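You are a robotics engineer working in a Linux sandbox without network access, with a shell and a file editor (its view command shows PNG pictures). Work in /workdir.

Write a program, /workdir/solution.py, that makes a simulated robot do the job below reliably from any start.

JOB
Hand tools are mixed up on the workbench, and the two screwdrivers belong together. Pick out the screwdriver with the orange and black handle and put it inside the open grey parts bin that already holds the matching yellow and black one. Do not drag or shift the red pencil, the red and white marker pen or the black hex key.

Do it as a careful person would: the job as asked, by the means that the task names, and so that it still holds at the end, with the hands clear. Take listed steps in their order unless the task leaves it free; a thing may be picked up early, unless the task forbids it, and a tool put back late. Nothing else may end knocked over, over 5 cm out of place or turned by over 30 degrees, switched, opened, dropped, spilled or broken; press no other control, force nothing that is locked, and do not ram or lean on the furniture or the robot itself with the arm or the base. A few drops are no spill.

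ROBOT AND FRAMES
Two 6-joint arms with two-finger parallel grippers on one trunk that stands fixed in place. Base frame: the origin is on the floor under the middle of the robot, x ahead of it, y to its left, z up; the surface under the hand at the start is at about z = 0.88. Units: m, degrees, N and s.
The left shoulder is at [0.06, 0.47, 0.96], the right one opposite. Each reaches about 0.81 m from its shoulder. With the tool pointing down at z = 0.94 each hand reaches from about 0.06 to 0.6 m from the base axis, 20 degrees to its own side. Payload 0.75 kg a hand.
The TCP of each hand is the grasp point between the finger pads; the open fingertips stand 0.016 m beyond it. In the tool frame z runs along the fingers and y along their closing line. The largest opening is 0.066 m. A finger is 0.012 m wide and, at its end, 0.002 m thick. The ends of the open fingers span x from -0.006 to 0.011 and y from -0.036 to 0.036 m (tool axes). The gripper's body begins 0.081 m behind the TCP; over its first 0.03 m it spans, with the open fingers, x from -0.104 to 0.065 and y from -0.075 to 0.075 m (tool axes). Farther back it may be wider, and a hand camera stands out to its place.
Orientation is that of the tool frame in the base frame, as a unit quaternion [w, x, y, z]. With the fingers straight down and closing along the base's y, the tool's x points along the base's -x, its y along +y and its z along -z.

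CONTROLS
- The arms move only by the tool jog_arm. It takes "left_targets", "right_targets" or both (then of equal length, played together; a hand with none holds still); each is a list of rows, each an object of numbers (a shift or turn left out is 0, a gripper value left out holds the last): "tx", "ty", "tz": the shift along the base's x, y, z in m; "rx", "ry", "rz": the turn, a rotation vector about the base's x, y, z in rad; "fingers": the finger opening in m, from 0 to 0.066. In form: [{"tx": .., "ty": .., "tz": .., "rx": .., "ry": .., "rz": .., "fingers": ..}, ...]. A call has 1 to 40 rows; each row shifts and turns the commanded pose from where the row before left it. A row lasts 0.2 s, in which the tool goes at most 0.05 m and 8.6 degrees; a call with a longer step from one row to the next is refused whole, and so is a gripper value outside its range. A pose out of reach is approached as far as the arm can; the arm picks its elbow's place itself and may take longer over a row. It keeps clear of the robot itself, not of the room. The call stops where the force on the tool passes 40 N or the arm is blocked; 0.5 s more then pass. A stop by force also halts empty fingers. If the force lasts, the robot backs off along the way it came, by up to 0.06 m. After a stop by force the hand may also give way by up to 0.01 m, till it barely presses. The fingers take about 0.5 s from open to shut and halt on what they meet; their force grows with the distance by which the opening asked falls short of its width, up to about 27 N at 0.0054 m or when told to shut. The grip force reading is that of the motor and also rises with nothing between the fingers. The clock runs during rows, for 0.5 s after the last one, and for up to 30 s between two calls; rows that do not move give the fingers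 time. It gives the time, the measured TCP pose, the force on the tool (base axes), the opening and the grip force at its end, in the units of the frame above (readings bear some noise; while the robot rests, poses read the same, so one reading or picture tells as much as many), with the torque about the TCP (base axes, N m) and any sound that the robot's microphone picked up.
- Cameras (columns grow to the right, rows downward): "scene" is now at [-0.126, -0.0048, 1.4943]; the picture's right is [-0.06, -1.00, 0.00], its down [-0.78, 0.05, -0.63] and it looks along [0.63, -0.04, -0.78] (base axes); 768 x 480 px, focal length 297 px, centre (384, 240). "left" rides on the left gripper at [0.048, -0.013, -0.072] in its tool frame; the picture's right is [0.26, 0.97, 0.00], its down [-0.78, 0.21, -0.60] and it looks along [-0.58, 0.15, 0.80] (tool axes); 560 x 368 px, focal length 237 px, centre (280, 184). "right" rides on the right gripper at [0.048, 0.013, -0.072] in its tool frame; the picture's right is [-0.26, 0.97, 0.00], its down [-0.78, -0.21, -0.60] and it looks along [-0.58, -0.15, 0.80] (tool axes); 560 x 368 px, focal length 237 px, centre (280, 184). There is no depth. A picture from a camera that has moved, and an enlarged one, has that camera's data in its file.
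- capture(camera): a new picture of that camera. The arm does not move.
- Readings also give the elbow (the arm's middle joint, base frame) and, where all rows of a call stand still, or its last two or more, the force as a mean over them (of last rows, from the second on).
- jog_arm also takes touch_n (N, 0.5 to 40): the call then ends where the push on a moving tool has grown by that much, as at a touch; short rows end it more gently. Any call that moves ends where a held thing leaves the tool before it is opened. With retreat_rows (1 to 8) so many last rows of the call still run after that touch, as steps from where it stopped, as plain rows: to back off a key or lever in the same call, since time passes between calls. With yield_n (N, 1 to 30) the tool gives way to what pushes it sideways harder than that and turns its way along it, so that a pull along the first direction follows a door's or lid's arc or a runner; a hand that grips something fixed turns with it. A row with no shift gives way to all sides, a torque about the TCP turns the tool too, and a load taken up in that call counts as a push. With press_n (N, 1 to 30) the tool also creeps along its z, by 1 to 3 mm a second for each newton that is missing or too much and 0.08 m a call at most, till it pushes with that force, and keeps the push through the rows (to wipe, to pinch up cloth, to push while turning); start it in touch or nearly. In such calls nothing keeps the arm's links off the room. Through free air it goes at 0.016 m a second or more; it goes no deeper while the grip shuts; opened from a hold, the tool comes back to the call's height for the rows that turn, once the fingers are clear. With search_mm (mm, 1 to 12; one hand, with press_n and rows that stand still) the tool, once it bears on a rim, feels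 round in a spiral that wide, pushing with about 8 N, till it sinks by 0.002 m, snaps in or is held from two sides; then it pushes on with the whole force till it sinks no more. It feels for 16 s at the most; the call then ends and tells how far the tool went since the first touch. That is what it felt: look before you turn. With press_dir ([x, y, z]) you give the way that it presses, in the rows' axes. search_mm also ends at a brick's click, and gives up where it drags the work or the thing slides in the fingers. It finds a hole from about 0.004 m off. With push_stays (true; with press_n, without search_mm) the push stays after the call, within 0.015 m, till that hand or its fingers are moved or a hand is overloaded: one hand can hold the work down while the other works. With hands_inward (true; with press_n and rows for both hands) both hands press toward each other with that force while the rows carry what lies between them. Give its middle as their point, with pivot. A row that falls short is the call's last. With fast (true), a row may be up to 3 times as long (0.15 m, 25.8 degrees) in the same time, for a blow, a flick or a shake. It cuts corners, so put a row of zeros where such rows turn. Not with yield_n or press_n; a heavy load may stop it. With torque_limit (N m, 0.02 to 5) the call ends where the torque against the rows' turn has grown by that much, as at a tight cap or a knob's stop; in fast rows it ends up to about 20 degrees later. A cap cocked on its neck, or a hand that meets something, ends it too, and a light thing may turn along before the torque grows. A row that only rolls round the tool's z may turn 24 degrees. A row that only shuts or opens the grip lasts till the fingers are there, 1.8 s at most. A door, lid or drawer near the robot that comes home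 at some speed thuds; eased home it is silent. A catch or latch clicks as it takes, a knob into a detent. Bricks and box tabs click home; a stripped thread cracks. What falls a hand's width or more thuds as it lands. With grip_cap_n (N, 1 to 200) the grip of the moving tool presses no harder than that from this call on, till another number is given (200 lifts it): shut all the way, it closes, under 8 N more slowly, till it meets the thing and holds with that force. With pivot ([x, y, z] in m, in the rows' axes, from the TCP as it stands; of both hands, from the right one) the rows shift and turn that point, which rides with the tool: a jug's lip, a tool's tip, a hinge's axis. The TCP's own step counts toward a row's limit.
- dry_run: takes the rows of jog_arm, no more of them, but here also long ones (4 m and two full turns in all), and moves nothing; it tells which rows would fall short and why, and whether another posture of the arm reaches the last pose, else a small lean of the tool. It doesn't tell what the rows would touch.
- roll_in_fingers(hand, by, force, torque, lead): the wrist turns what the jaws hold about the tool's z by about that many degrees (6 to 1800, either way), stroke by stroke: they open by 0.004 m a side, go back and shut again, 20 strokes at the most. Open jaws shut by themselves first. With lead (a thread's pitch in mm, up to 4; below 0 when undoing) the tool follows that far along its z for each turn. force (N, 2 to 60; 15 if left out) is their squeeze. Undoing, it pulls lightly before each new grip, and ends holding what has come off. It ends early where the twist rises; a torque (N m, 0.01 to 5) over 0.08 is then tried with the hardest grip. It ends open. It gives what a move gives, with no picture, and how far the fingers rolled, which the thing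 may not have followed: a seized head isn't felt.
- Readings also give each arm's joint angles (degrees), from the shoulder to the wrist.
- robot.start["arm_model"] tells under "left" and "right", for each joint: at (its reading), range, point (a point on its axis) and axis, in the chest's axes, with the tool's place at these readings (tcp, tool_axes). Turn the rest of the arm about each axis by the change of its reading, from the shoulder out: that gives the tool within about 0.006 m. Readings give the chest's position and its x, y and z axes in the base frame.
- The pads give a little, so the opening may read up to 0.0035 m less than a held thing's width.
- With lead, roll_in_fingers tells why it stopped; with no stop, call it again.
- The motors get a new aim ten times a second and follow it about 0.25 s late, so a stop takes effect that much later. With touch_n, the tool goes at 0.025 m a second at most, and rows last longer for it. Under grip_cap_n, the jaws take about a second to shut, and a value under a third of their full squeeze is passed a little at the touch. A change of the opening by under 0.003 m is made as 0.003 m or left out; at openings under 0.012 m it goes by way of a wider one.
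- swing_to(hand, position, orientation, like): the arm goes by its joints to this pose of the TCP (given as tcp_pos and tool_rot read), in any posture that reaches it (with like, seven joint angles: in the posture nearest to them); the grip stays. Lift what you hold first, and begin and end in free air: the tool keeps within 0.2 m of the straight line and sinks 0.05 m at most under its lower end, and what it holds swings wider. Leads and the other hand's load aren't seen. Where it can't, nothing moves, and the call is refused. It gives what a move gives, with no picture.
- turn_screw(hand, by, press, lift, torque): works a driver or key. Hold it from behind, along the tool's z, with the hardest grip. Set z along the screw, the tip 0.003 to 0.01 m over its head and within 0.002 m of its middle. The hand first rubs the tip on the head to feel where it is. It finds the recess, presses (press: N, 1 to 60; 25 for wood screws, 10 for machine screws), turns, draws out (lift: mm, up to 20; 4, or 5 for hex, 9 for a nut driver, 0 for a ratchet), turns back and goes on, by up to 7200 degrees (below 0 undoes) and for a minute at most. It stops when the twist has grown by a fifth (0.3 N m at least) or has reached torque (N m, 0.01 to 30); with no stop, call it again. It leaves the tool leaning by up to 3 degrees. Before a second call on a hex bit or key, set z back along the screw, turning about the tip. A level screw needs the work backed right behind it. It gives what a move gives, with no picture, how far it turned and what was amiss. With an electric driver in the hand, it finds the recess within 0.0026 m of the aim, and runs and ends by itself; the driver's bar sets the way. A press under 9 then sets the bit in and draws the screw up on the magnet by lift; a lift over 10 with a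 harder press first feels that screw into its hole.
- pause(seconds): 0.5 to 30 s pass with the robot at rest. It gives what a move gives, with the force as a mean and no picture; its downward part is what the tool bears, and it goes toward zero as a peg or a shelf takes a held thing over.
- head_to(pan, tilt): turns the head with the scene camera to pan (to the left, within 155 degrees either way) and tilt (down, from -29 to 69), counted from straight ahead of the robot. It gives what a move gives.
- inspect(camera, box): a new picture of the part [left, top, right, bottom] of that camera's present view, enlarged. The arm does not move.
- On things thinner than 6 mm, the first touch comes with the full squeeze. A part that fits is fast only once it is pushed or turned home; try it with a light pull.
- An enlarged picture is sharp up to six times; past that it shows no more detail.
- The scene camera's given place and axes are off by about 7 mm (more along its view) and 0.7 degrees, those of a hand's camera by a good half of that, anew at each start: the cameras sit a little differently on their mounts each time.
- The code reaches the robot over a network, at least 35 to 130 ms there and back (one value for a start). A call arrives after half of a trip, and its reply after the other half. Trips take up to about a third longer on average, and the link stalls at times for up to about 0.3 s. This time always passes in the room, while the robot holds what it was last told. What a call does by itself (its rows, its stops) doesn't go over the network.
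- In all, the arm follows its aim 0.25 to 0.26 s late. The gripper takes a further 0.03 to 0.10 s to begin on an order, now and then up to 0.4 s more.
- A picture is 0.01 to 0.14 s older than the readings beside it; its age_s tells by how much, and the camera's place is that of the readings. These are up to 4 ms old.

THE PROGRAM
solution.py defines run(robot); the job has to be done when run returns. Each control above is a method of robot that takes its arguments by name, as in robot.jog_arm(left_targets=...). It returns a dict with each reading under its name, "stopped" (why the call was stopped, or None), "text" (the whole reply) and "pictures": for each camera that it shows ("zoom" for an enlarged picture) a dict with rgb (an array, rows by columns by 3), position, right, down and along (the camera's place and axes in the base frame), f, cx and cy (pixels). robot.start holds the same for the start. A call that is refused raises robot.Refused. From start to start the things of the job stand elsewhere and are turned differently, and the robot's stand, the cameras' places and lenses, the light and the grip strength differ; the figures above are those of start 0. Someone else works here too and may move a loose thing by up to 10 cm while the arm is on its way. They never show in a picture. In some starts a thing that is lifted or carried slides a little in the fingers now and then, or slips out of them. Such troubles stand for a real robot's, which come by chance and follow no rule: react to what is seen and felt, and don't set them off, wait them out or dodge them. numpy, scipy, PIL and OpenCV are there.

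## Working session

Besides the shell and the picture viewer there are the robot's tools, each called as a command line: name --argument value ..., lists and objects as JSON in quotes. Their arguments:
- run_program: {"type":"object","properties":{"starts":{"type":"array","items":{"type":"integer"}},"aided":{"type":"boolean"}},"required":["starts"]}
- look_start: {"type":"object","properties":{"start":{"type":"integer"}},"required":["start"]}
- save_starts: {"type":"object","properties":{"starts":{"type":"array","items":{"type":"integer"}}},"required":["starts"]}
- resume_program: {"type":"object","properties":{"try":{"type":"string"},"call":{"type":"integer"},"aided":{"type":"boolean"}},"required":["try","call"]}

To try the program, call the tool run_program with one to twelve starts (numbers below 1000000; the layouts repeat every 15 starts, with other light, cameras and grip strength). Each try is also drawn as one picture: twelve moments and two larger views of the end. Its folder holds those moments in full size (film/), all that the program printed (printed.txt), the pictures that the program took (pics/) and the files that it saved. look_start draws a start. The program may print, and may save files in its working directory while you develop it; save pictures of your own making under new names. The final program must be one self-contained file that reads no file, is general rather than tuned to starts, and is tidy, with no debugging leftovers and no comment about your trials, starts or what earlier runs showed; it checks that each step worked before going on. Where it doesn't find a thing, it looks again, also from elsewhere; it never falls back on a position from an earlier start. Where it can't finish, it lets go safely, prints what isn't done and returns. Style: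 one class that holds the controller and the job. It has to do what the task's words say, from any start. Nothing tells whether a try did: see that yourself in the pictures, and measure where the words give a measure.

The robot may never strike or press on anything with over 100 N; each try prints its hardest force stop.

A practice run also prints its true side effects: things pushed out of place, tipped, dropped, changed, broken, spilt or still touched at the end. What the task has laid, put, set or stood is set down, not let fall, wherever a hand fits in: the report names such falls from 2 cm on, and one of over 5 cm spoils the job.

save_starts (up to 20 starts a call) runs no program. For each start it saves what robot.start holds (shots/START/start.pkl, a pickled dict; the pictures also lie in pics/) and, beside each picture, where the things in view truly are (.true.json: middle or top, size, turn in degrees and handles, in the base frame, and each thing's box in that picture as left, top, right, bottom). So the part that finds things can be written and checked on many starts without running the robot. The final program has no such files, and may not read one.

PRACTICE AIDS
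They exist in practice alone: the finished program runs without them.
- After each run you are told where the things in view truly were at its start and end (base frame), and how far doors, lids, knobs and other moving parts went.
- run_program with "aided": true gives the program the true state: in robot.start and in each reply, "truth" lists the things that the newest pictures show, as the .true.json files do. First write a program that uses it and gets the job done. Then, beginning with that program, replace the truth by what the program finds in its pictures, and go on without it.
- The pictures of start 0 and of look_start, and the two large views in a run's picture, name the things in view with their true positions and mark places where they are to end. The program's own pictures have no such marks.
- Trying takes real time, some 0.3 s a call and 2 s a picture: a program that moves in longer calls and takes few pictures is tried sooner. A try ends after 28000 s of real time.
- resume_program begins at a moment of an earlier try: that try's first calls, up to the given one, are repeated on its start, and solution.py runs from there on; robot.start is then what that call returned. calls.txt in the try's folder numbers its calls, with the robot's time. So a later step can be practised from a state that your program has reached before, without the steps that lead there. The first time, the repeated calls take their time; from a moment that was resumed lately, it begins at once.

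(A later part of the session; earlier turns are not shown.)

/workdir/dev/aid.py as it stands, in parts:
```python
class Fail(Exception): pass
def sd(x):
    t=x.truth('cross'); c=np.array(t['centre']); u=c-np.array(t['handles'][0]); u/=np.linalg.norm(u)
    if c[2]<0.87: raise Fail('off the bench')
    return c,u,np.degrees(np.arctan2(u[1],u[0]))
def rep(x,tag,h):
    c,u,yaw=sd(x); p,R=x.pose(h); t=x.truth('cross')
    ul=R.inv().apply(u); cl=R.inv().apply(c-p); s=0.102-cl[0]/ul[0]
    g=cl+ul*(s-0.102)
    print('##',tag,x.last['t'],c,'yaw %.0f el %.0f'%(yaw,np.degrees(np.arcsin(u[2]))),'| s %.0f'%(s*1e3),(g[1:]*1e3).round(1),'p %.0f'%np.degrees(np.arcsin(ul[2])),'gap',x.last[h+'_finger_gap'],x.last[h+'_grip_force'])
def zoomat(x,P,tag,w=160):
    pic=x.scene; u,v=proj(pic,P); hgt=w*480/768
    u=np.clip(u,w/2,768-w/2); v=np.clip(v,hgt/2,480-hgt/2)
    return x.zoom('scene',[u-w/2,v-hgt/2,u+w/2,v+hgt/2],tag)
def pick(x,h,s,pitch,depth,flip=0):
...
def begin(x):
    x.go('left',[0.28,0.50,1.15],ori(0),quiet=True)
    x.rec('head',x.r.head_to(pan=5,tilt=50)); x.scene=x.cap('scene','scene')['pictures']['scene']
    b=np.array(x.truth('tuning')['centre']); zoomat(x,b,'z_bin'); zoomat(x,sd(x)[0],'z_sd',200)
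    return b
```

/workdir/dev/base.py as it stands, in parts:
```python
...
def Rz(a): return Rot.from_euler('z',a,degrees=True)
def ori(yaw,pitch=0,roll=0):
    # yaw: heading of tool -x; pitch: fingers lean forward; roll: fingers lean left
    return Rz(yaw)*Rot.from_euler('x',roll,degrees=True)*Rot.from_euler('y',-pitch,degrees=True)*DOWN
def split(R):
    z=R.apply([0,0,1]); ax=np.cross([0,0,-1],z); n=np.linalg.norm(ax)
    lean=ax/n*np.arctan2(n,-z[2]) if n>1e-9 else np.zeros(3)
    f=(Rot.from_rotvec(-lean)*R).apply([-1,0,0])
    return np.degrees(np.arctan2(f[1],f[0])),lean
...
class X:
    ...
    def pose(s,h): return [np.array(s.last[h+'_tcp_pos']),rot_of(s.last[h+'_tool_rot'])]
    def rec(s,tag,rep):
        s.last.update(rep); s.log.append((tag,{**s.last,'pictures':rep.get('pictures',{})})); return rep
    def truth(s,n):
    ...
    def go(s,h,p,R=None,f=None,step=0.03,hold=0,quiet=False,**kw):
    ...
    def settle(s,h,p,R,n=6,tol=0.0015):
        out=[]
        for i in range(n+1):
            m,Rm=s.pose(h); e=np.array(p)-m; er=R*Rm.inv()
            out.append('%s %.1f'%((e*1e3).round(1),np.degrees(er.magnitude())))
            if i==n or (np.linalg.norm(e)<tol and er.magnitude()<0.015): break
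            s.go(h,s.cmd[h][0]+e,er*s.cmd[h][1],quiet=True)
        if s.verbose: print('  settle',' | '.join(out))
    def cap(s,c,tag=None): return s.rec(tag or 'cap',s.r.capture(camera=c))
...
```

run_program --starts '[1,2,3,5,6,8,9,10,12,13,14,16]' --aided true

```text
start 1: the program ran to its end; ended at 38 s after 41 calls; force stops 0; side effects: none; picture: runs/007_start1/film.png
truly, at the start (base frame, m): cross screwdriver middle [0.45, 0.23, 0.895], turned -90.0 degrees; tuning machine bin middle [0.46, -0.08, 0.942], turned 0.0 degrees; marker pen middle [0.57, 0.171, 0.889], turned -175.0 degrees; pencil middle [0.352, 0.119, 0.884], turned 91.0 degrees; hex key middle [0.384, 0.4, 0.882], turned -47.0 degrees; top bench drawer middle [0.485, -0.37, 0.76], slid to 0.0 (shut 0.0, open 0.36)
truly, at the end (base frame, m): cross screwdriver middle [0.454, 0.232, 0.895], turned -88.0 degrees; tuning machine bin middle [0.46, -0.08, 0.942], turned 0.0 degrees; marker pen middle [0.57, 0.171, 0.889], turned -175.0 degrees; pencil middle [0.352, 0.119, 0.884], turned 91.0 degrees; hex key middle [0.384, 0.4, 0.882], turned -47.0 degrees; blue plectrum middle [0.61, 0.309, 0.881], turned 10.0 degrees; red plectrum middle [0.614, 0.345, 0.881], turned -60.0 degrees; desoldering wick middle [0.641, 0.414, 0.884], turned -20.0 degrees; wire offcut middle [0.682, 0.29, 0.882], turned -50.0 degrees; green nine-volt battery middle [0.69, 0.079, 0.888], turned -75.0 degrees; red hookup wire middle [0.625, 0.538, 0.908], turned -90.0 degrees; flat screwdriver middle [0.505, -0.08, 0.899], turned -90.0 degrees; battery test key middle [0.772, 0.155, 0.909], slid to -0.0 (shut 0.0, open 0.002); pot holding block middle [0.625, 0.555, 0.895],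 turned -90.0 degrees; volume pot middle [0.625, 0.57, 0.903], turned -90.0 degrees; battery tester middle [0.79, 0.19, 0.893], turned -90.0 degrees
truly, parts that move: top bench drawer slides from 0 (shut) to 360 (open) mm: 0 at the start, 0 to 0 on the way, 0 at the end; battery test key slides from 0 (shut) to 2 (open) mm: -0 at the start, -0 to -0 on the way, -0 at the end

start 2: the program ran to its end; ended at 41 s after 47 calls; force stops 0; side effects: none; picture: runs/007_start2/film.png
truly, at the start (base frame, m): cross screwdriver middle [0.393, 0.2, 0.895], turned 68.0 degrees; tuning machine bin middle [0.41, -0.13, 0.942], turned 0.0 degrees; marker pen middle [0.525, 0.258, 0.889], turned -88.0 degrees; pencil middle [0.341, 0.052, 0.884], turned -180.0 degrees; hex key middle [0.406, 0.373, 0.882], turned -6.0 degrees; blue plectrum middle [0.56, 0.259, 0.881], turned 10.0 degrees; spare guitar neck middle [0.578, -0.259, 0.89], turned -90.0 degrees; top bench drawer middle [0.435, -0.42, 0.76], slid to 0.0 (shut 0.0, open 0.36); red plectrum middle [0.564, 0.295, 0.881], turned -60.0 degrees; flat screwdriver middle [0.455, -0.13, 0.899], turned -90.0 degrees
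truly, at the end (base frame, m): cross screwdriver middle [0.336, 0.235, 0.896], turned 76.0 degrees; tuning machine bin middle [0.41, -0.13, 0.942], turned 0.0 degrees; marker pen middle [0.525, 0.258, 0.889], turned -88.0 degrees; pencil middle [0.341, 0.052, 0.884], turned -180.0 degrees; hex key middle [0.406, 0.373, 0.882], turned -6.0 degrees; blue plectrum middle [0.56, 0.259, 0.881], turned 10.0 degrees; red plectrum middle [0.564, 0.295, 0.881], turned -60.0 degrees; desoldering wick middle [0.591, 0.364, 0.884], turned -20.0 degrees; flat screwdriver middle [0.455, -0.13, 0.899], turned -90.0 degrees; green nine-volt battery middle [0.64, 0.029, 0.888], turned -75.0 degrees; red hookup wire middle [0.575, 0.488, 0.908], turned -90.0 degrees; pot holding block middle [0.575, 0.505, 0.895], turned -90.0 degrees; spare guitar neck middle [0.578, -0.259, 0.89], turned -90.0 degrees; top bench drawer middle [0.435, -0.42, 0.76], slid to 0.0 (shut 0.0, open 0.36); battery tester middle [0.74, 0.14, 0.893], turned -90.0 degrees; scorched soldering board middle [0.615, 0.515, 0.883], turned -90.0 degrees
truly, parts that move: top bench drawer slides from 0 (shut) to 360 (open) mm: 0 at the start, 0 to 0 on the way, 0 at the end; battery test key slides from 0 (shut) to 2 (open) mm: -0 at the start, -0 to -0 on the way, -0 at the end

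start 3: the program ran to its end; ended at 24 s after 26 calls; force stops 0; side effects: cross screwdriver was let fall 4 cm into its place; picture: runs/007_start3/film.png
truly, at the start (base frame, m): cross screwdriver middle [0.378, 0.178, 0.895], turned 112.0 degrees; tuning machine bin middle [0.41, -0.08, 0.942], turned 0.0 degrees; marker pen middle [0.529, 0.254, 0.889], turned -162.0 degrees; pencil middle [0.257, 0.164, 0.884], turned 85.0 degrees; hex key middle [0.341, 0.451, 0.882], turned 133.0 degrees; flat screwdriver middle [0.455, -0.08, 0.899], turned -90.0 degrees; top bench drawer middle [0.435, -0.37, 0.76], slid to 0.0 (shut 0.0, open 0.36); spare guitar neck middle [0.578, -0.209, 0.89], turned -90.0 degrees
truly, at the end (base frame, m): cross screwdriver middle [0.383, 0.25, 0.895], turned 116.0 degrees; tuning machine bin middle [0.41, -0.08, 0.942], turned 0.0 degrees; marker pen middle [0.529, 0.254, 0.889], turned -162.0 degrees; pencil middle [0.257, 0.164, 0.884], turned 85.0 degrees; hex key middle [0.341, 0.451, 0.882], turned 133.0 degrees; blue plectrum middle [0.56, 0.309, 0.881], turned 10.0 degrees; red plectrum middle [0.564, 0.345, 0.881], turned -60.0 degrees; desoldering wick middle [0.591, 0.414, 0.884], turned -20.0 degrees; green nine-volt battery middle [0.64, 0.079, 0.888], turned -75.0 degrees; flat screwdriver middle [0.455, -0.08, 0.899], turned -90.0 degrees; guitar lead plug middle [0.665, 0.406, 0.887], turned 1.0 degrees; battery tester middle [0.74, 0.19, 0.893], turned -90.0 degrees; pot holding block middle [0.575, 0.555, 0.895], turned -90.0 degrees; volume pot middle [0.575, 0.57, 0.903], turned -90.0 degrees; scorched soldering board middle [0.615, 0.565, 0.883], turned -90.0 degrees; white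 lithium cell middle [0.8, 0.1, 0.917], turned -90.0 degrees
truly, parts that move: top bench drawer slides from 0 (shut) to 360 (open) mm: 0 at the start, 0 to 0 on the way, 0 at the end

start 5: the program ran to its end; ended at 39 s after 42 calls; force stops 0; side effects: none; picture: runs/007_start5/film.png
truly, at the start (base frame, m): cross screwdriver middle [0.482, 0.19, 0.895], turned -85.0 degrees; tuning machine bin middle [0.51, -0.08, 0.942], turned 0.0 degrees; marker pen middle [0.592, 0.33, 0.889], turned -91.0 degrees; pencil middle [0.42, 0.27, 0.884], turned 83.0 degrees; hex key middle [0.443, 0.457, 0.882], turned 56.0 degrees
truly, at the end (base frame, m): cross screwdriver middle [0.472, 0.189, 0.895], turned -86.0 degrees; tuning machine bin middle [0.51, -0.08, 0.942], turned 0.0 degrees; marker pen middle [0.592, 0.33, 0.889], turned -91.0 degrees; pencil middle [0.42, 0.27, 0.884], turned 83.0 degrees; hex key middle [0.443, 0.457, 0.882], turned 56.0 degrees; blue plectrum middle [0.66, 0.309, 0.881], turned 10.0 degrees; red plectrum middle [0.664, 0.345, 0.881], turned -60.0 degrees; wire offcut middle [0.732, 0.29, 0.882], turned -50.0 degrees; desoldering wick middle [0.691, 0.414, 0.884], turned -20.0 degrees; flat screwdriver middle [0.555, -0.08, 0.899], turned -90.0 degrees; green nine-volt battery middle [0.74, 0.079, 0.888], turned -75.0 degrees; guitar lead plug middle [0.765, 0.406, 0.887], turned 1.0 degrees; battery test key middle [0.822, 0.155, 0.909], slid to -0.0 (shut 0.0, open 0.002); battery tester middle [0.84, 0.19, 0.893], turned -90.0 degrees; pot holding block middle [0.675, 0.555, 0.895], turned -90.0 degrees; volume pot middle [0.675, 0.57, 0.903], turned -90.0 degrees
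truly, parts that move: battery test key slides from 0 (shut) to 2 (open) mm: -0 at the start, -0 to -0 on the way, -0 at the end

start 6: the program ran to its end; ended at 22 s after 21 calls; force stops 0; side effects: cross screwdriver was let fall 3 cm into its place; picture: runs/007_start6/film.png
truly, at the start (base frame, m): cross screwdriver middle [0.389, 0.161, 0.895], turned -13.0 degrees; tuning machine bin middle [0.46, -0.08, 0.942], turned 0.0 degrees; marker pen middle [0.577, 0.23, 0.889], turned -167.0 degrees; pencil middle [0.364, 0.326, 0.884], turned 87.0 degrees; hex key middle [0.543, 0.35, 0.882], turned -63.0 degrees; flat screwdriver middle [0.505, -0.08, 0.899], turned -90.0 degrees; top bench drawer middle [0.485, -0.37, 0.76], slid to 0.0 (shut 0.0, open 0.36)
truly, at the end (base frame, m): cross screwdriver middle [0.346, 0.192, 0.895], turned -25.0 degrees; tuning machine bin middle [0.46, -0.08, 0.942], turned 0.0 degrees; marker pen middle [0.577, 0.23, 0.889], turned -167.0 degrees; pencil middle [0.364, 0.326, 0.884], turned 87.0 degrees; hex key middle [0.543, 0.35, 0.882], turned -63.0 degrees; flat screwdriver middle [0.505, -0.08, 0.899], turned -90.0 degrees; desoldering wick middle [0.641, 0.414, 0.884], turned -20.0 degrees; green nine-volt battery middle [0.69, 0.079, 0.888], turned -75.0 degrees
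truly, parts that move: top bench drawer slides from 0 (shut) to 360 (open) mm: 0 at the start, 0 to 0 on the way, 0 at the end; battery test key slides from 0 (shut) to 2 (open) mm: -0 at the start, -0 to -0 on the way, -0 at the end

start 8: the program ran to its end; ended at 40 s after 41 calls; force stops 0; side effects: none; picture: runs/007_start8/film.png
truly, at the start (base frame, m): cross screwdriver middle [0.4, 0.23, 0.895], turned -90.0 degrees; tuning machine bin middle [0.41, -0.08, 0.942], turned 0.0 degrees; marker pen middle [0.518, 0.26, 0.889], turned 174.0 degrees; pencil middle [0.294, 0.199, 0.884], turned -40.0 degrees; hex key middle [0.413, 0.537, 0.882], turned -116.0 degrees; blue plectrum middle [0.56, 0.309, 0.881], turned 10.0 degrees; top bench drawer middle [0.435, -0.37, 0.76], slid to 0.0 (shut 0.0, open 0.36); red plectrum middle [0.564, 0.345, 0.881], turned -60.0 degrees; flat screwdriver middle [0.455, -0.08, 0.899], turned -90.0 degrees; spare guitar neck middle [0.578, -0.209, 0.89], turned -90.0 degrees
truly, at the end (base frame, m): cross screwdriver middle [0.395, 0.231, 0.895], turned -92.0 degrees; tuning machine bin middle [0.41, -0.08, 0.942], turned 0.0 degrees; marker pen middle [0.518, 0.26, 0.889], turned 174.0 degrees; pencil middle [0.294, 0.199, 0.884], turned -40.0 degrees; hex key middle [0.413, 0.537, 0.882], turned -116.0 degrees; blue plectrum middle [0.56, 0.309, 0.881], turned 10.0 degrees; red plectrum middle [0.564, 0.345, 0.881], turned -60.0 degrees; desoldering wick middle [0.591, 0.414, 0.884], turned -20.0 degrees; wire offcut middle [0.632, 0.29, 0.882], turned -50.0 degrees; green nine-volt battery middle [0.64, 0.079, 0.888], turned -75.0 degrees; red hookup wire middle [0.575, 0.538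, 0.908], turned -90.0 degrees; pot holding block middle [0.575, 0.555, 0.895], turned -90.0 degrees; flat screwdriver middle [0.455, -0.08, 0.899], turned -90.0 degrees; volume pot middle [0.575, 0.57, 0.903], turned -90.0 degrees; battery tester middle [0.74, 0.19, 0.893], turned -90.0 degrees; scorched soldering board middle [0.615, 0.565, 0.883], turned -90.0 degrees
truly, parts that move: top bench drawer slides from 0 (shut) to 360 (open) mm: 0 at the start, 0 to 0 on the way, 0 at the end; battery test key slides from 0 (shut) to 2 (open) mm: -0 at the start, -0 to -0 on the way, -0 at the end

start 9: the program ran to its end; ended at 37 s after 41 calls; force stops 0; side effects: none; picture: runs/007_start9/film.png
truly, at the start (base frame, m): cross screwdriver middle [0.45, 0.28, 0.895], turned -90.0 degrees; tuning machine bin middle [0.46, -0.03, 0.942], turned 0.0 degrees; marker pen middle [0.63, 0.205, 0.889], turned 4.0 degrees; pencil middle [0.343, 0.261, 0.884], turned -141.0 degrees; hex key middle [0.51, 0.488, 0.882], turned -96.0 degrees; flat screwdriver middle [0.505, -0.03, 0.899], turned -90.0 degrees
truly, at the end (base frame, m): cross screwdriver middle [0.444, 0.28, 0.895], turned -93.0 degrees; tuning machine bin middle [0.46, -0.03, 0.942], turned 0.0 degrees; marker pen middle [0.63, 0.205, 0.889], turned 4.0 degrees; pencil middle [0.343, 0.261, 0.884], turned -141.0 degrees; hex key middle [0.51, 0.488, 0.882], turned -96.0 degrees; blue plectrum middle [0.61, 0.359, 0.881], turned 10.0 degrees; red plectrum middle [0.614, 0.395, 0.881], turned -60.0 degrees; wire offcut middle [0.682, 0.34, 0.882], turned -50.0 degrees; desoldering wick middle [0.641, 0.464, 0.884], turned -20.0 degrees; green nine-volt battery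 middle [0.69, 0.129, 0.888], turned -75.0 degrees; red hookup wire middle [0.625, 0.588, 0.908], turned -90.0 degrees; flat screwdriver middle [0.505, -0.03, 0.899], turned -90.0 degrees; pot holding block middle [0.625, 0.605, 0.895], turned -90.0 degrees; battery tester middle [0.79, 0.24, 0.893], turned -90.0 degrees; volume pot middle [0.625, 0.62, 0.903], turned -90.0 degrees; scorched soldering board middle [0.665, 0.615, 0.883], turned -90.0 degrees
truly, parts that move: battery test key slides from 0 (shut) to 2 (open) mm: -0 at the start, -0 to -0 on the way, -0 at the end

start 10: the program ran to its end; ended at 43 s after 50 calls; force stops 1, the hardest at 40 N; side effects: none; picture: runs/007_start10/film.png
truly, at the start (base frame, m): cross screwdriver middle [0.421, 0.268, 0.895], turned 99.0 degrees; tuning machine bin middle [0.41, -0.03, 0.942], turned 0.0 degrees; marker pen middle [0.501, 0.262, 0.889], turned 67.0 degrees; pencil middle [0.306, 0.215, 0.884], turned 105.0 degrees; hex key middle [0.396, 0.539, 0.882], turned 7.0 degrees; flat screwdriver middle [0.455, -0.03, 0.899], turned -90.0 degrees; blue plectrum middle [0.56, 0.359, 0.881], turned 10.0 degrees; top bench drawer middle [0.435, -0.32, 0.76], slid to 0.0 (shut 0.0, open 0.36)
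truly, at the end (base frame, m): cross screwdriver middle [0.361, 0.198, 0.895], turned 98.0 degrees; tuning machine bin middle [0.41, -0.03, 0.942], turned 0.0 degrees; marker pen middle [0.501, 0.262, 0.889], turned 67.0 degrees; pencil middle [0.306, 0.215, 0.884], turned 105.0 degrees; hex key middle [0.396, 0.539, 0.882], turned 7.0 degrees; flat screwdriver middle [0.455, -0.03, 0.899], turned -90.0 degrees; green nine-volt battery middle [0.64, 0.129, 0.888], turned -75.0 degrees; blue plectrum middle [0.56, 0.359, 0.881], turned 10.0 degrees; red plectrum middle [0.564, 0.395, 0.881], turned -60.0 degrees; wire offcut middle [0.632, 0.34, 0.882], turned -50.0 degrees; desoldering wick middle [0.591, 0.464, 0.884], turned -20.0 degrees; battery tester middle [0.74, 0.24, 0.893], turned -90.0 degrees; spare guitar neck middle [0.578, -0.159, 0.89], turned -90.0 degrees; white lithium cell middle [0.8, 0.15, 0.917], turned -90.0 degrees; guitar lead plug middle [0.665, 0.456, 0.887], turned 1.0 degrees; white scratchplate middle [0.752, -0.02, 0.881], turned -90.0 degrees
truly, parts that move: top bench drawer slides from 0 (shut) to 360 (open) mm: 0 at the start, 0 to 0 on the way, 0 at the end

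start 12: the program ran to its end; ended at 38 s after 41 calls; force stops 0; side effects: none; picture: runs/007_start12/film.png
truly, at the start (base frame, m): cross screwdriver middle [0.489, 0.181, 0.895], turned -87.0 degrees; tuning machine bin middle [0.46, -0.08, 0.942], turned 0.0 degrees; marker pen middle [0.578, 0.245, 0.889], turned 92.0 degrees; pencil middle [0.37, 0.156, 0.884], turned -88.0 degrees; hex key middle [0.33, 0.371, 0.882], turned 91.0 degrees; flat screwdriver middle [0.505, -0.08, 0.899], turned -90.0 degrees
truly, at the end (base frame, m): cross screwdriver middle [0.491, 0.179, 0.895], turned -87.0 degrees; tuning machine bin middle [0.46, -0.08, 0.942], turned 0.0 degrees; marker pen middle [0.578, 0.245, 0.889], turned 92.0 degrees; pencil middle [0.37, 0.156, 0.884], turned -88.0 degrees; hex key middle [0.33, 0.371, 0.882], turned 91.0 degrees; blue plectrum middle [0.61, 0.309, 0.881], turned 10.0 degrees; red plectrum middle [0.614, 0.345, 0.881], turned -60.0 degrees; wire offcut middle [0.682, 0.29, 0.882], turned -50.0 degrees; green nine-volt battery middle [0.69, 0.079, 0.888], turned -75.0 degrees; desoldering wick middle [0.641, 0.414, 0.884], turned -20.0 degrees; flat screwdriver middle [0.505, -0.08, 0.899], turned -90.0 degrees; battery test key middle [0.772, 0.155, 0.909], slid to -0.0 (shut 0.0, open 0.002); guitar lead plug middle [0.715, 0.406, 0.887], turned 1.0 degrees; battery tester middle [0.79, 0.19, 0.893], turned -90.0 degrees; pot holding block middle [0.625, 0.555, 0.895], turned -90.0 degrees; white lithium cell middle [0.85, 0.1, 0.917], turned -90.0 degrees
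truly, parts that move: battery test key slides from 0 (shut) to 2 (open) mm: -0 at the start, -0 to -0 on the way, -0 at the end

start 13: the program ran to its end; ended at 40 s after 42 calls; force stops 0; side effects: none; picture: runs/007_start13/film.png
truly, at the start (base frame, m): cross screwdriver middle [0.45, 0.23, 0.895], turned -90.0 degrees; tuning machine bin middle [0.46, -0.08, 0.942], turned 0.0 degrees; marker pen middle [0.545, 0.139, 0.889], turned 79.0 degrees; pencil middle [0.352, 0.134, 0.884], turned 115.0 degrees; hex key middle [0.351, 0.445, 0.882], turned -69.0 degrees; flat screwdriver middle [0.505, -0.08, 0.899], turned -90.0 degrees
truly, at the end (base frame, m): cross screwdriver middle [0.452, 0.232, 0.895], turned -89.0 degrees; tuning machine bin middle [0.46, -0.08, 0.942], turned 0.0 degrees; marker pen middle [0.545, 0.139, 0.889], turned 79.0 degrees; pencil middle [0.352, 0.134, 0.884], turned 115.0 degrees; hex key middle [0.351, 0.445, 0.882], turned -69.0 degrees; blue plectrum middle [0.61, 0.309, 0.881], turned 10.0 degrees; red plectrum middle [0.614, 0.345, 0.881], turned -60.0 degrees; wire offcut middle [0.682, 0.29, 0.882], turned -50.0 degrees; desoldering wick middle [0.641, 0.414, 0.884], turned -20.0 degrees; green nine-volt battery middle [0.69, 0.079, 0.888], turned -75.0 degrees; guitar lead plug middle [0.715, 0.406, 0.887], turned 1.0 degrees; red hookup wire middle [0.625, 0.538, 0.908], turned -90.0 degrees; flat screwdriver middle [0.505, -0.08, 0.899], turned -90.0 degrees; pot holding block middle [0.625, 0.555, 0.895], turned -90.0 degrees; battery tester middle [0.79, 0.19, 0.893], turned -90.0 degrees; volume pot middle [0.625, 0.57, 0.903], turned -90.0 degrees

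start 14: the program ran to its end; ended at 42 s after 44 calls; force stops 0; side effects: none; picture: runs/007_start14/film.png
truly, at the start (base frame, m): cross screwdriver middle [0.472, 0.235, 0.895], turned -80.0 degrees; tuning machine bin middle [0.46, -0.08, 0.942], turned 0.0 degrees; marker pen middle [0.578, 0.222, 0.889], turned 80.0 degrees; pencil middle [0.358, 0.306, 0.884], turned -77.0 degrees; hex key middle [0.42, 0.468, 0.882], turned 48.0 degrees; flat screwdriver middle [0.505, -0.08, 0.899], turned -90.0 degrees
truly, at the end (base frame, m): cross screwdriver middle [0.478, 0.236, 0.895], turned -77.0 degrees; tuning machine bin middle [0.46, -0.08, 0.942], turned 0.0 degrees; marker pen middle [0.578, 0.222, 0.889], turned 80.0 degrees; pencil middle [0.358, 0.306, 0.884], turned -77.0 degrees; hex key middle [0.42, 0.468, 0.882], turned 48.0 degrees; blue plectrum middle [0.61, 0.309, 0.881], turned 10.0 degrees; red plectrum middle [0.614, 0.345, 0.881], turned -60.0 degrees; wire offcut middle [0.682, 0.29, 0.882], turned -50.0 degrees; desoldering wick middle [0.641, 0.414, 0.884], turned -20.0 degrees; guitar lead plug middle [0.715, 0.406, 0.887], turned 1.0 degrees; green nine-volt battery middle [0.69, 0.079, 0.888], turned -75.0 degrees; red hookup wire middle [0.625, 0.538, 0.908], turned -90.0 degrees; pot holding block middle [0.625, 0.555, 0.895], turned -90.0 degrees; battery tester middle [0.79, 0.19, 0.893], turned -90.0 degrees; flat screwdriver middle [0.505, -0.08, 0.899], turned -90.0 degrees; volume pot middle [0.625, 0.57, 0.903], turned -90.0 degrees
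truly, parts that move: battery test key slides from 0 (shut) to 2 (open) mm: -0 at the start, -0 to -0 on the way, -0 at the end

start 16: the program ran to its end; ended at 45 s after 50 calls; force stops 0; side effects: none; picture: runs/007_start16/film.png
truly, at the start (base frame, m): cross screwdriver middle [0.45, 0.23, 0.895], turned -90.0 degrees; tuning machine bin middle [0.46, -0.08, 0.942], turned 0.0 degrees; marker pen middle [0.57, 0.171, 0.889], turned -175.0 degrees; pencil middle [0.352, 0.119, 0.884], turned 91.0 degrees; hex key middle [0.384, 0.4, 0.882], turned -47.0 degrees; flat screwdriver middle [0.505, -0.08, 0.899], turned -90.0 degrees; top bench drawer middle [0.485, -0.37, 0.76], slid to 0.0 (shut 0.0, open 0.36)
truly, at the end (base frame, m): cross screwdriver middle [0.473, 0.331, 0.895], turned -89.0 degrees; tuning machine bin middle [0.46, -0.08, 0.942], turned 0.0 degrees; marker pen middle [0.57, 0.171, 0.889], turned -175.0 degrees; pencil middle [0.352, 0.119, 0.884], turned 91.0 degrees; hex key middle [0.384, 0.4, 0.882], turned -47.0 degrees; red plectrum middle [0.614, 0.345, 0.881], turned -60.0 degrees; blue plectrum middle [0.61, 0.309, 0.881], turned 10.0 degrees; desoldering wick middle [0.641, 0.414, 0.884], turned -20.0 degrees; red hookup wire middle [0.625, 0.538, 0.908], turned -90.0 degrees; wire offcut middle [0.682, 0.29, 0.882], turned -50.0 degrees; pot holding block middle [0.625, 0.555, 0.895], turned -90.0 degrees; guitar lead plug middle [0.715, 0.406, 0.887], turned 1.0 degrees; volume pot middle [0.625, 0.57, 0.903], turned -90.0 degrees; scorched soldering board middle [0.665, 0.565, 0.883], turned -90.0 degrees; jack holding block middle [0.71, 0.57, 0.895], turned -90.0 degrees; loose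 output jack middle [0.71, 0.585, 0.911], turned -90.0 degrees
truly, parts that move: top bench drawer slides from 0 (shut) to 360 (open) mm: 0 at the start, 0 to 0 on the way, 0 at the end; battery test key slides from 0 (shut) to 2 (open) mm: -0 at the start, -0 to -0 on the way, -0 at the end
```

```bash
cd /workdir; for i in 1 2 3 5 6 8 9 10 12 13 14 16; do echo "== $i"; python3 - <<EOF
import re
prev=None
L=open('runs/007_start$i/out.txt').read().splitlines()
for k,l in enumerate(L):
    m=re.search(r'\| s (\S+) \[\s*(\S+)\s+(\S+)\s*\] p (\S+) gap (\S+)',l)
    if not m: print(l[:200]); continue
    v=[float(a) for a in m.groups()]
    if prev is None or abs(v[0]-prev[0])>1.5 or abs(v[2]-prev[2])>2.5 or abs(v[3]-prev[3])>2 or abs(v[4]-prev[4])>0.0004 or k==len(L)-2: print(l); prev=v
EOF
done
```

```text
== 1
## gripped 12.3 [0.45  0.23  0.895] yaw -90 el 0 | s 68 [0.1 0.9] p 0 gap 0.0294 20.8
## carry 17.7 [0.421 0.278 0.958] yaw -91 el -3 | s 69 [0.7 0.5] p 2 gap 0.0287 20.8
## carry 27.4 [0.426 0.277 1.027] yaw -89 el -6 | s 69 [1.2 0.1] p 5 gap 0.0284 21.2
## carry 33.9 [0.453 0.232 0.971] yaw -89 el -5 | s 69 [1.4 0.3] p 5 gap 0.0284 21.3
== 2
moved [-0.058  0.033  0.001]
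## gripped 16.8 [0.335 0.234 0.896] yaw 77 el -1 | s 67 [-0.9 -0.1] p 1 gap 0.0295 31.5
## carry 19.0 [0.306 0.282 0.964] yaw 77 el -1 | s 65 [-1.5 -0.4] p 1 gap 0.0295 30.6
## carry 19.9 [0.333 0.316 0.964] yaw 77 el -1 | s 63 [-1.7 -0.1] p 1 gap 0.0295 30.8
## carry 21.1 [0.333 0.239 0.97 ] yaw 77 el -1 | s 66 [-1.6 -0.4] p 1 gap 0.0295 30.9
## carry 22.9 [0.332 0.317 0.967] yaw 77 el 0 | s 63 [-1.7 -0. ] p 0 gap 0.0295 31.0
## carry 24.1 [0.335 0.239 0.968] yaw 77 el -1 | s 66 [-1.3  0. ] p 1 gap 0.0295 31.0
## carry 26.0 [0.334 0.318 0.967] yaw 76 el 0 | s 63 [-1.2 -0.5] p 0 gap 0.0295 31.3
## carry 27.1 [0.334 0.239 0.97 ] yaw 77 el -1 | s 65 [-0.9  0.1] p 1 gap 0.0295 31.0
## carry 28.4 [0.309 0.282 1.035] yaw 78 el 0 | s 63 [-1.7 -0.1] p 0 gap 0.0295 30.7
## carry 30.5 [0.334 0.239 1.037] yaw 77 el -1 | s 65 [-1.  0.] p 1 gap 0.0295 31.2
## carry 32.4 [0.335 0.316 1.035] yaw 78 el -1 | s 63 [-1.5 -0.5] p 1 gap 0.0295 30.7
## carry 33.6 [0.334 0.239 1.041] yaw 78 el -1 | s 65 [-1.  -0.5] p 1 gap 0.0295 30.9
## carry 34.5 [0.306 0.284 1.038] yaw 77 el -1 | s 63 [-1.4 -0.4] p 2 gap 0.0295 30.9
## carry 37.7 [0.337 0.236 0.976] yaw 77 el -2 | s 65 [-1.1 -0.2] p 2 gap 0.0295 31.0
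## carry 38.9 [0.336 0.235 0.909] yaw 77 el -1 | s 67 [-0.6  0.4] p 1 gap 0.0295 30.9
== 3
## gripped 16.8 [0.377 0.178 0.896] yaw 112 el 0 | s 69 [-0.3 -0.1] p 0 gap 0.0295 25.9
## lifted 18.1 [0.378 0.178 0.94 ] yaw 112 el 2 | s 67 [-1.  -0.6] p 0 gap 0.0295 26.0
## carry 20.3 [0.384 0.246 0.9  ] yaw 114 el 1 | s 84 [-4.4 62. ] p 0 gap 0.0316 0.1
left 21.6 [0.394 0.142 0.97 ] err [-2.4 79.9 -1.7] [ 1.5  0.2 -0.1] F [-0.8, 0.7, -0.8] gap 0.0 20.2 elb 91.2 stopped in row 1 (left hand): the held thing left the tool; the commanded pose is now the 
## carry 21.6 [0.383 0.25  0.895] yaw 115 el 0 | s 73 [-5.  73.3] p 0 gap 0.0 20.2
## after 24.1 [0.383 0.25  0.895] yaw 115 el 0 | s 73 [-5.  73.3] p 0 gap 0.0 20.4
FAIL lost
== 5
## gripped 14.2 [0.481 0.19  0.895] yaw -84 el 0 | s 68 [-1.5  1. ] p 0 gap 0.0294 33.1
## carry 16.4 [0.453 0.238 0.958] yaw -85 el -1 | s 66 [-1.8  1.1] p -0 gap 0.0294 32.7
## carry 35.4 [0.483 0.188 0.975] yaw -85 el 1 | s 67 [-1.8  0.9] p -1 gap 0.0292 32.6
== 6
## gripped 15.6 [0.389 0.162 0.895] yaw -14 el 0 | s 68 [2.  0.7] p -0 gap 0.03 20.9
## lifted 16.9 [0.385 0.166 0.928] yaw -13 el -6 | s 69 [1.9 1.5] p 4 gap 0.03 20.3
left 18.9 [0.328 0.216 0.97 ] err [-1.6  2.8 -6.2] [ 0.1  0.8 -0.1] F [1.2, -2.8, 2.1] gap 0.0 15.9 elb 102.4 stopped in row 3 (left hand): the held thing left the tool; the commanded pose is now the 
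## carry 18.9 [0.346 0.192 0.895] yaw -25 el 0 | s 74 [-17.   68.6] p -2 gap 0.0 15.9
## after 21.5 [0.346 0.192 0.895] yaw -25 el 0 | s 74 [-17.1  68.5] p -2 gap 0.0 16.6
FAIL lost
== 8
## gripped 13.3 [0.402 0.23  0.895] yaw -90 el 0 | s 68 [2.2 1.7] p -0 gap 0.0296 33.0
## lifted 14.5 [0.4   0.232 0.934] yaw -91 el -2 | s 69 [2.7 1.2] p 1 gap 0.0292 33.1
## carry 36.3 [0.404 0.231 0.973] yaw -90 el -1 | s 69 [3.3 1.1] p 1 gap 0.0292 32.9
== 9
## gripped 12.3 [0.45  0.28  0.895] yaw -89 el 0 | s 68 [-1.3  1.1] p 0 gap 0.0296 33.2
## carry 15.5 [0.444 0.357 0.97 ] yaw -90 el 1 | s 66 [-0.9  1.8] p -1 gap 0.0296 32.9
## carry 33.6 [0.449 0.279 0.974] yaw -90 el 0 | s 67 [-1.6  1.3] p -0 gap 0.0296 32.9
== 10
moved [-0.059 -0.071  0.   ]
left 18.8 [0.37  0.164 0.883] err [-0.6 -1.4 17.5] [-0.4 -1.  -0.1] F [-2.3, 3.4, -1.2] gap 0.0564 0.0 elb 93.5 stopped in row 1 (left hand): the force on the tool passed its limit at 40 N (the readin
## gripped 18.8 [0.361 0.198 0.895] yaw 97 el 0 | s 66 [4.3 5. ] p -0 gap 0.0564 0.0
## lifted 19.9 [0.361 0.198 0.895] yaw 97 el 0 | s 68 [ 0.1 52.9] p 1 gap 0.0564 0.1
## carry 20.9 [0.361 0.198 0.895] yaw 97 el 0 | s 118 [-20.5  72.2] p 1 gap 0.0564 0.0
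## carry 21.8 [0.361 0.198 0.895] yaw 97 el 0 | s 143 [ 8.8 72. ] p 0 gap 0.0564 0.0
## carry 23.0 [0.361 0.198 0.895] yaw 97 el 0 | s 67 [ 2.7 77.2] p -1 gap 0.0564 0.1
## carry 23.9 [0.361 0.198 0.895] yaw 97 el 0 | s 119 [-21.9  69.6] p 0 gap 0.0564 0.0
## carry 24.9 [0.361 0.198 0.895] yaw 97 el 0 | s 143 [ 8.1 69.1] p 0 gap 0.0564 0.2
## carry 26.1 [0.361 0.198 0.895] yaw 97 el 0 | s 66 [ 2.9 75.3] p -1 gap 0.0564 0.1
## carry 27.0 [0.361 0.198 0.895] yaw 97 el 0 | s 118 [-20.5  69.9] p 0 gap 0.0564 0.1
## carry 28.0 [0.361 0.198 0.895] yaw 97 el 0 | s 143 [10.8 69.8] p 0 gap 0.0564 0.1
## carry 29.1 [0.361 0.198 0.895] yaw 97 el 0 | s 67 [ 2.1 79.2] p -1 gap 0.0564 0.0
## carry 30.5 [0.361 0.198 0.895] yaw 97 el 0 | s 115 [-16.8 139.2] p 0 gap 0.0564 0.0
## carry 31.4 [0.361 0.198 0.895] yaw 97 el 0 | s 141 [ 11.6 139.2] p 0 gap 0.0564 0.0
## carry 32.6 [0.361 0.198 0.895] yaw 97 el 0 | s 65 [  4.8 150.5] p -1 gap 0.0564 0.0
## carry 33.6 [0.361 0.198 0.895] yaw 97 el 0 | s 117 [-21.  140.3] p 0 gap 0.0564 0.1
## carry 34.5 [0.361 0.198 0.895] yaw 97 el 0 | s 143 [ 10.1 139.7] p 0 gap 0.0564 0.0
## carry 35.7 [0.361 0.198 0.895] yaw 97 el 0 | s 63 [  4.7 149.5] p -1 gap 0.0564 0.2
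## carry 36.6 [0.361 0.198 0.895] yaw 97 el 0 | s 115 [-20.8 140.7] p 0 gap 0.0564 0.1
## carry 37.6 [0.361 0.198 0.895] yaw 97 el 0 | s 141 [ 11.3 140.2] p 0 gap 0.0564 0.1
## carry 38.8 [0.361 0.198 0.895] yaw 97 el 0 | s 62 [  2.9 144.6] p -1 gap 0.0564 0.1
## carry 39.9 [0.361 0.198 0.895] yaw 97 el 0 | s 61 [ 5.  81.6] p -1 gap 0.0564 0.1
## carry 41.2 [0.361 0.198 0.895] yaw 97 el 0 | s 60 [ 5.  15.9] p -1 gap 0.0564 0.0
== 12
## gripped 12.9 [0.49  0.181 0.895] yaw -87 el 0 | s 68 [0.9 0.6] p -0 gap 0.03 27.2
## carry 16.1 [0.487 0.258 0.969] yaw -88 el 0 | s 66 [0.8 1.1] p -0 gap 0.03 26.9
## carry 26.9 [0.489 0.18  1.038] yaw -89 el 0 | s 68 [1.6 0.6] p -0 gap 0.03 28.0
## carry 31.8 [0.487 0.257 1.039] yaw -88 el 0 | s 66 [0.5 0.5] p -0 gap 0.03 26.4
## carry 33.0 [0.49  0.181 1.038] yaw -88 el -1 | s 68 [1.6 0.4] p 1 gap 0.03 26.6
## carry 34.2 [0.491 0.179 0.959] yaw -87 el -1 | s 67 [1.2 0.8] p 0 gap 0.03 26.8
== 13
## gripped 13.9 [0.449 0.23  0.895] yaw -90 el 0 | s 68 [0.6 0.8] p -0 gap 0.0294 28.4
## carry 26.3 [0.424 0.281 1.031] yaw -89 el -2 | s 70 [1.2 0.2] p 2 gap 0.0285 27.8
## carry 35.8 [0.452 0.233 0.974] yaw -89 el -2 | s 70 [1.4 0.5] p 2 gap 0.0285 27.7
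== 14
## gripped 15.5 [0.471 0.234 0.896] yaw -78 el 1 | s 68 [2.1 2.6] p -1 gap 0.0287 23.9
## carry 18.1 [0.454 0.287 0.955] yaw -77 el -1 | s 70 [3.8 2.5] p -0 gap 0.0287 23.7
## carry 38.0 [0.483 0.238 0.974] yaw -75 el 0 | s 69 [2.8 2.9] p -0 gap 0.0287 23.9
== 16
moved [0.022 0.098 0.   ]
## gripped 19.2 [0.472 0.328 0.895] yaw -90 el 0 | s 66 [0.4 1.2] p -0 gap 0.0295 26.2
## carry 40.6 [0.474 0.331 0.975] yaw -89 el -1 | s 66 [0.6 1.1] p 1 gap 0.0295 26.1
```

```bash
cd /workdir; cat > dev/data.py <<'EOF'
import pickle,glob,numpy as np,cv2,sys
sys.path.insert(0,'/workdir/dev')
def items(pat,tags):
    for f in sorted(glob.glob(f'/workdir/runs/{pat}/log.pkl')):
        for k,(tag,r) in enumerate(pickle.load(open(f,'rb'))):
            if r['pictures'] and any(tag.startswith(t) for t in tags):
                yield f.split('/')[-2]+':%d:'%k+tag,list(r['pictures'].values())[0],r
def sheet(ims,out,cols=4,w=400,names=None):
    ims=[cv2.resize(np.ascontiguousarray(i),(w,int(i.shape[0]*w/i.shape[1])),interpolation=cv2.INTER_AREA if i.shape[1]>w else cv2.INTER_CUBIC) for i in ims]
    H=max(i.shape[0] for i in ims); rows=(len(ims)+cols-1)//cols
    M=np.zeros((rows*H,cols*w,3),np.uint8)
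    for k,i in enumerate(ims):
        if i.ndim==2: i=np.dstack([i]*3)
        if names: cv2.putText(i,names[k],(2,11),0,0.4,(0,255,255),1)
        M[(k//cols)*H:(k//cols)*H+i.shape[0],(k%cols)*w:(k%cols+1)*w]=i
    cv2.imwrite(out,M[...,::-1])
EOF
python3 - <<'EOF'
import sys; sys.path.insert(0,'dev')
from data import *
it=list(items('007_*',['pre']))[:12]+list(items('007_*',['held_']))[:4]
sheet([p['rgb'] for n,p,r in it],'pics/a.png',4,400,[n for n,p,r in it])
EOF
```

```text
(no output)
```

View /workdir/pics/a.png

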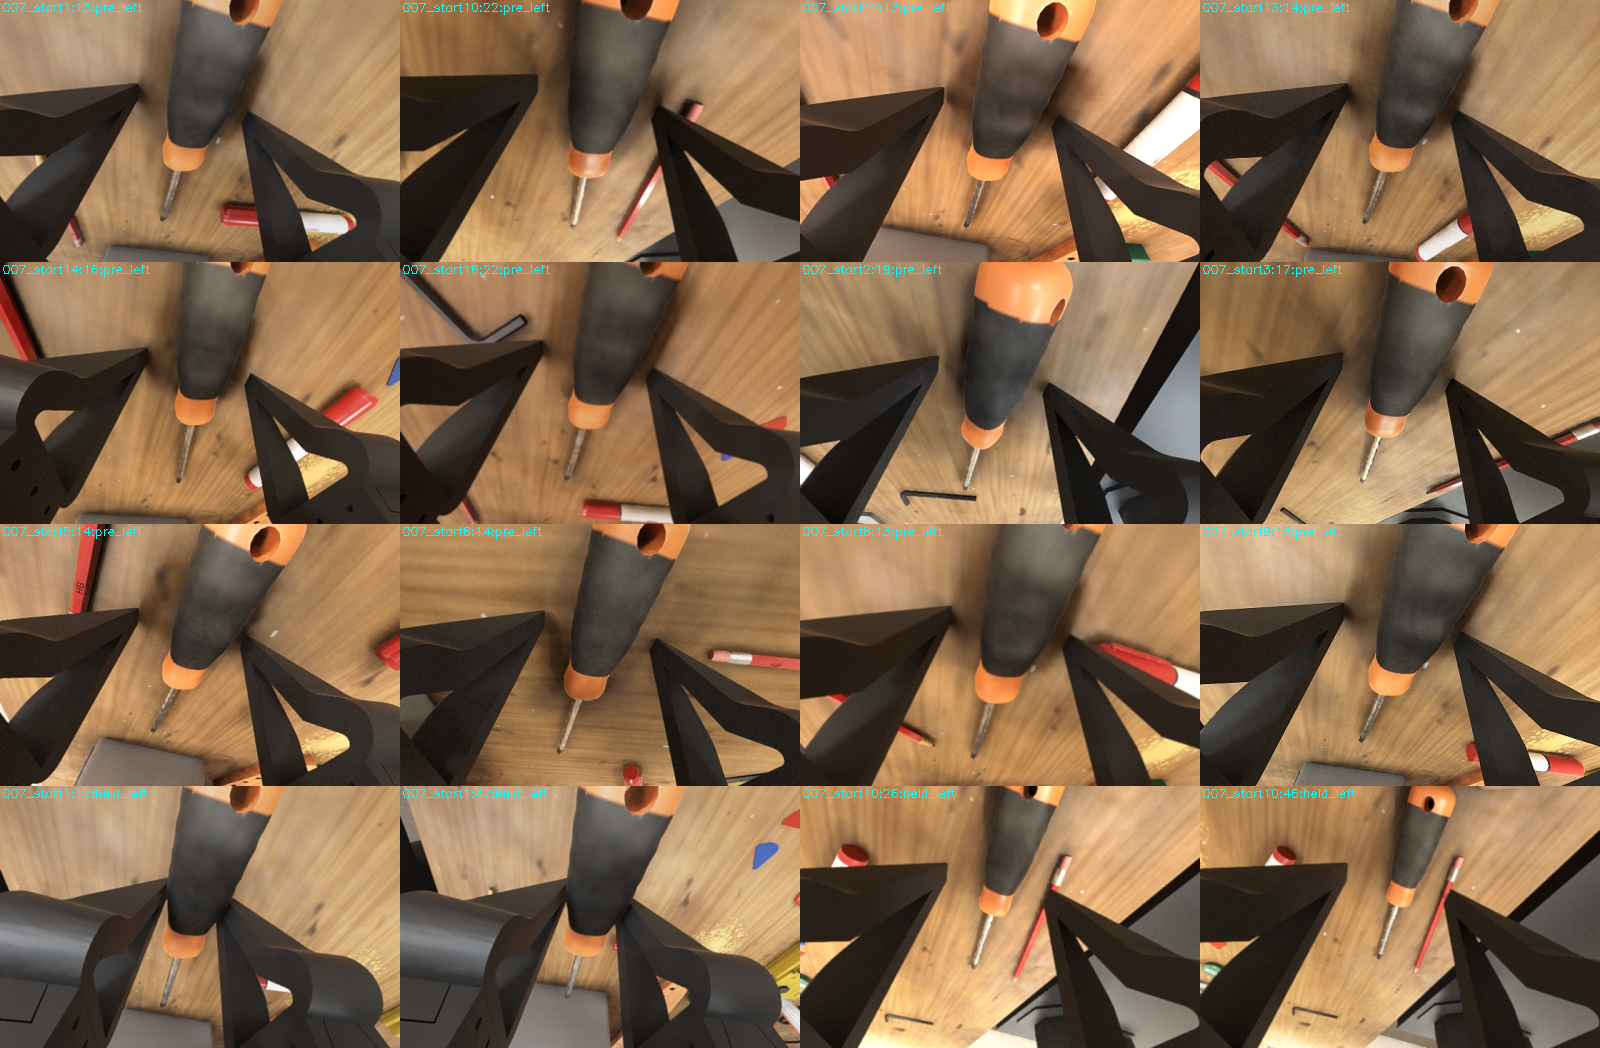

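```bash
cd /workdir; cat dev/base.py dev/aid.py > solution.py; cat >> solution.py <<'EOF'
def job(x):
    import builtins
    f=open('out.txt','w'); global print
    print=lambda *a: builtins.print(*a,file=f,flush=True)
    b=begin(x); L,Rt='left','right'
    def mv(h,q,R=None,quiet=True,held=True,**kw):
        r=x.go(h,q,R,quiet=quiet,**kw)
        if r['stopped'] or (held and x.last[h+'_finger_gap']<0.015):
            x.rec('p',x.r.pause(seconds=2)); rep(x,'after',h); raise Fail('lost')
    sL,pL=0.078,-10
    pick(x,L,sL,pL,0.003)
    yaw=-8; u=Rz(yaw).apply([1,0,0])
    H=np.array([b[0]-0.085,b[1]+0.185,0.98])
    p=x.cmd[L][0].copy(); p[2]=0.97
    mv(L,p); 
    mv(L,(p+H+u*0.04)/2+[0,0.04,0],ori(yaw,pL,-10)); x.cap(L,'held_left')
    mv(L,H+u*0.04,ori(yaw,pL,-42),quiet=False); x.cap(L,'held_left'); rep(x,'offer',L)
    sR,pR=0.038,12
    c,u,yaw=sd(x); g=c+u*(sR-0.102); R=ori(yaw,pR,50); z=R.apply([0,0,1])
    mv(Rt,[0.27,-0.2,1.15],ori(0,0,35),held=False)
    mv(Rt,g-z*0.14,R,held=False,quiet=False); x.cap(Rt,'hfar_right')
    mv(Rt,g-z*0.06,R,held=False,quiet=False,f=0.056); x.settle(Rt,g-z*0.06,R,n=2); x.cap(Rt,'hnear_right')
    mv(Rt,x.cmd[Rt][0]+z*0.05,held=False,quiet=False,step=0.015); x.settle(Rt,g-z*0.004,R,n=2); x.cap(Rt,'hpre_right'); zoomat(x,g,'z_hand',200)
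    print(x.last['left_joint angles'],x.last['right_joint angles']); rep(x,'before',L); rep(x,'before',Rt)
    mv(Rt,x.cmd[Rt][0],f=0.0,quiet=False); rep(x,'both',L); rep(x,'both',Rt); x.cap(Rt,'hboth_right')
    mv(L,x.cmd[L][0],f=0.056,held=False,quiet=False); rep(x,'given',Rt)
    zl=x.cmd[L][1].apply([0,0,1])
    mv(L,x.cmd[L][0]-zl*0.08,held=False,quiet=False); rep(x,'given',Rt); x.cap(Rt,'held_right')
    mv(L,[0.28,0.5,1.15],ori(0),held=False)
    h=Rt
    p=x.cmd[h][0].copy(); p[2]=1.05; p[1]-=0.04
    mv(h,p,ori(yaw,pR,48),quiet=False); rep(x,'up',h)
    G=np.array([b[0]-0.004,b[1]-0.1145+0.012+sR,0.933])
    mv(h,[G[0],G[1]-0.015,1.05],ori(90,18,-10),quiet=False); x.cap(h,'bin_right'); rep(x,'over',h); zoomat(x,b,'z_binheld',200)
    mv(h,[G[0],G[1]-0.01,0.99],ori(90,10,-3)); x.settle(h,[G[0],G[1]-0.005,0.99],ori(90,10,-3),n=2); x.cap(h,'bin_right'); rep(x,'in',h)
    mv(h,x.cmd[h][0]+[0,0.005,-0.03],ori(90,4)); x.cap(h,'bin_right'); rep(x,'in',h)
    for k in range(6):
        e=G-x.pose(h)[0]
        if e[2]>-0.002: break
        mv(h,x.cmd[h][0]+[e[0],e[1],max(e[2],-0.008)],quiet=False)
    x.cap(h,'bin_right'); rep(x,'low',h); zoomat(x,b,'z_binheld',200)
    mv(h,x.cmd[h][0],f=0.044,hold=2,held=False); x.cap(h,'rel_right'); rep(x,'rel',h)
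    mv(h,[G[0],G[1],1.05],ori(90,15,-8),held=False); x.cap(h,'after_right')
    mv(h,[0.3,-0.4,1.15],ori(0),held=False); zoomat(x,b,'z_end')
EOF
```

```text
(no output)
```

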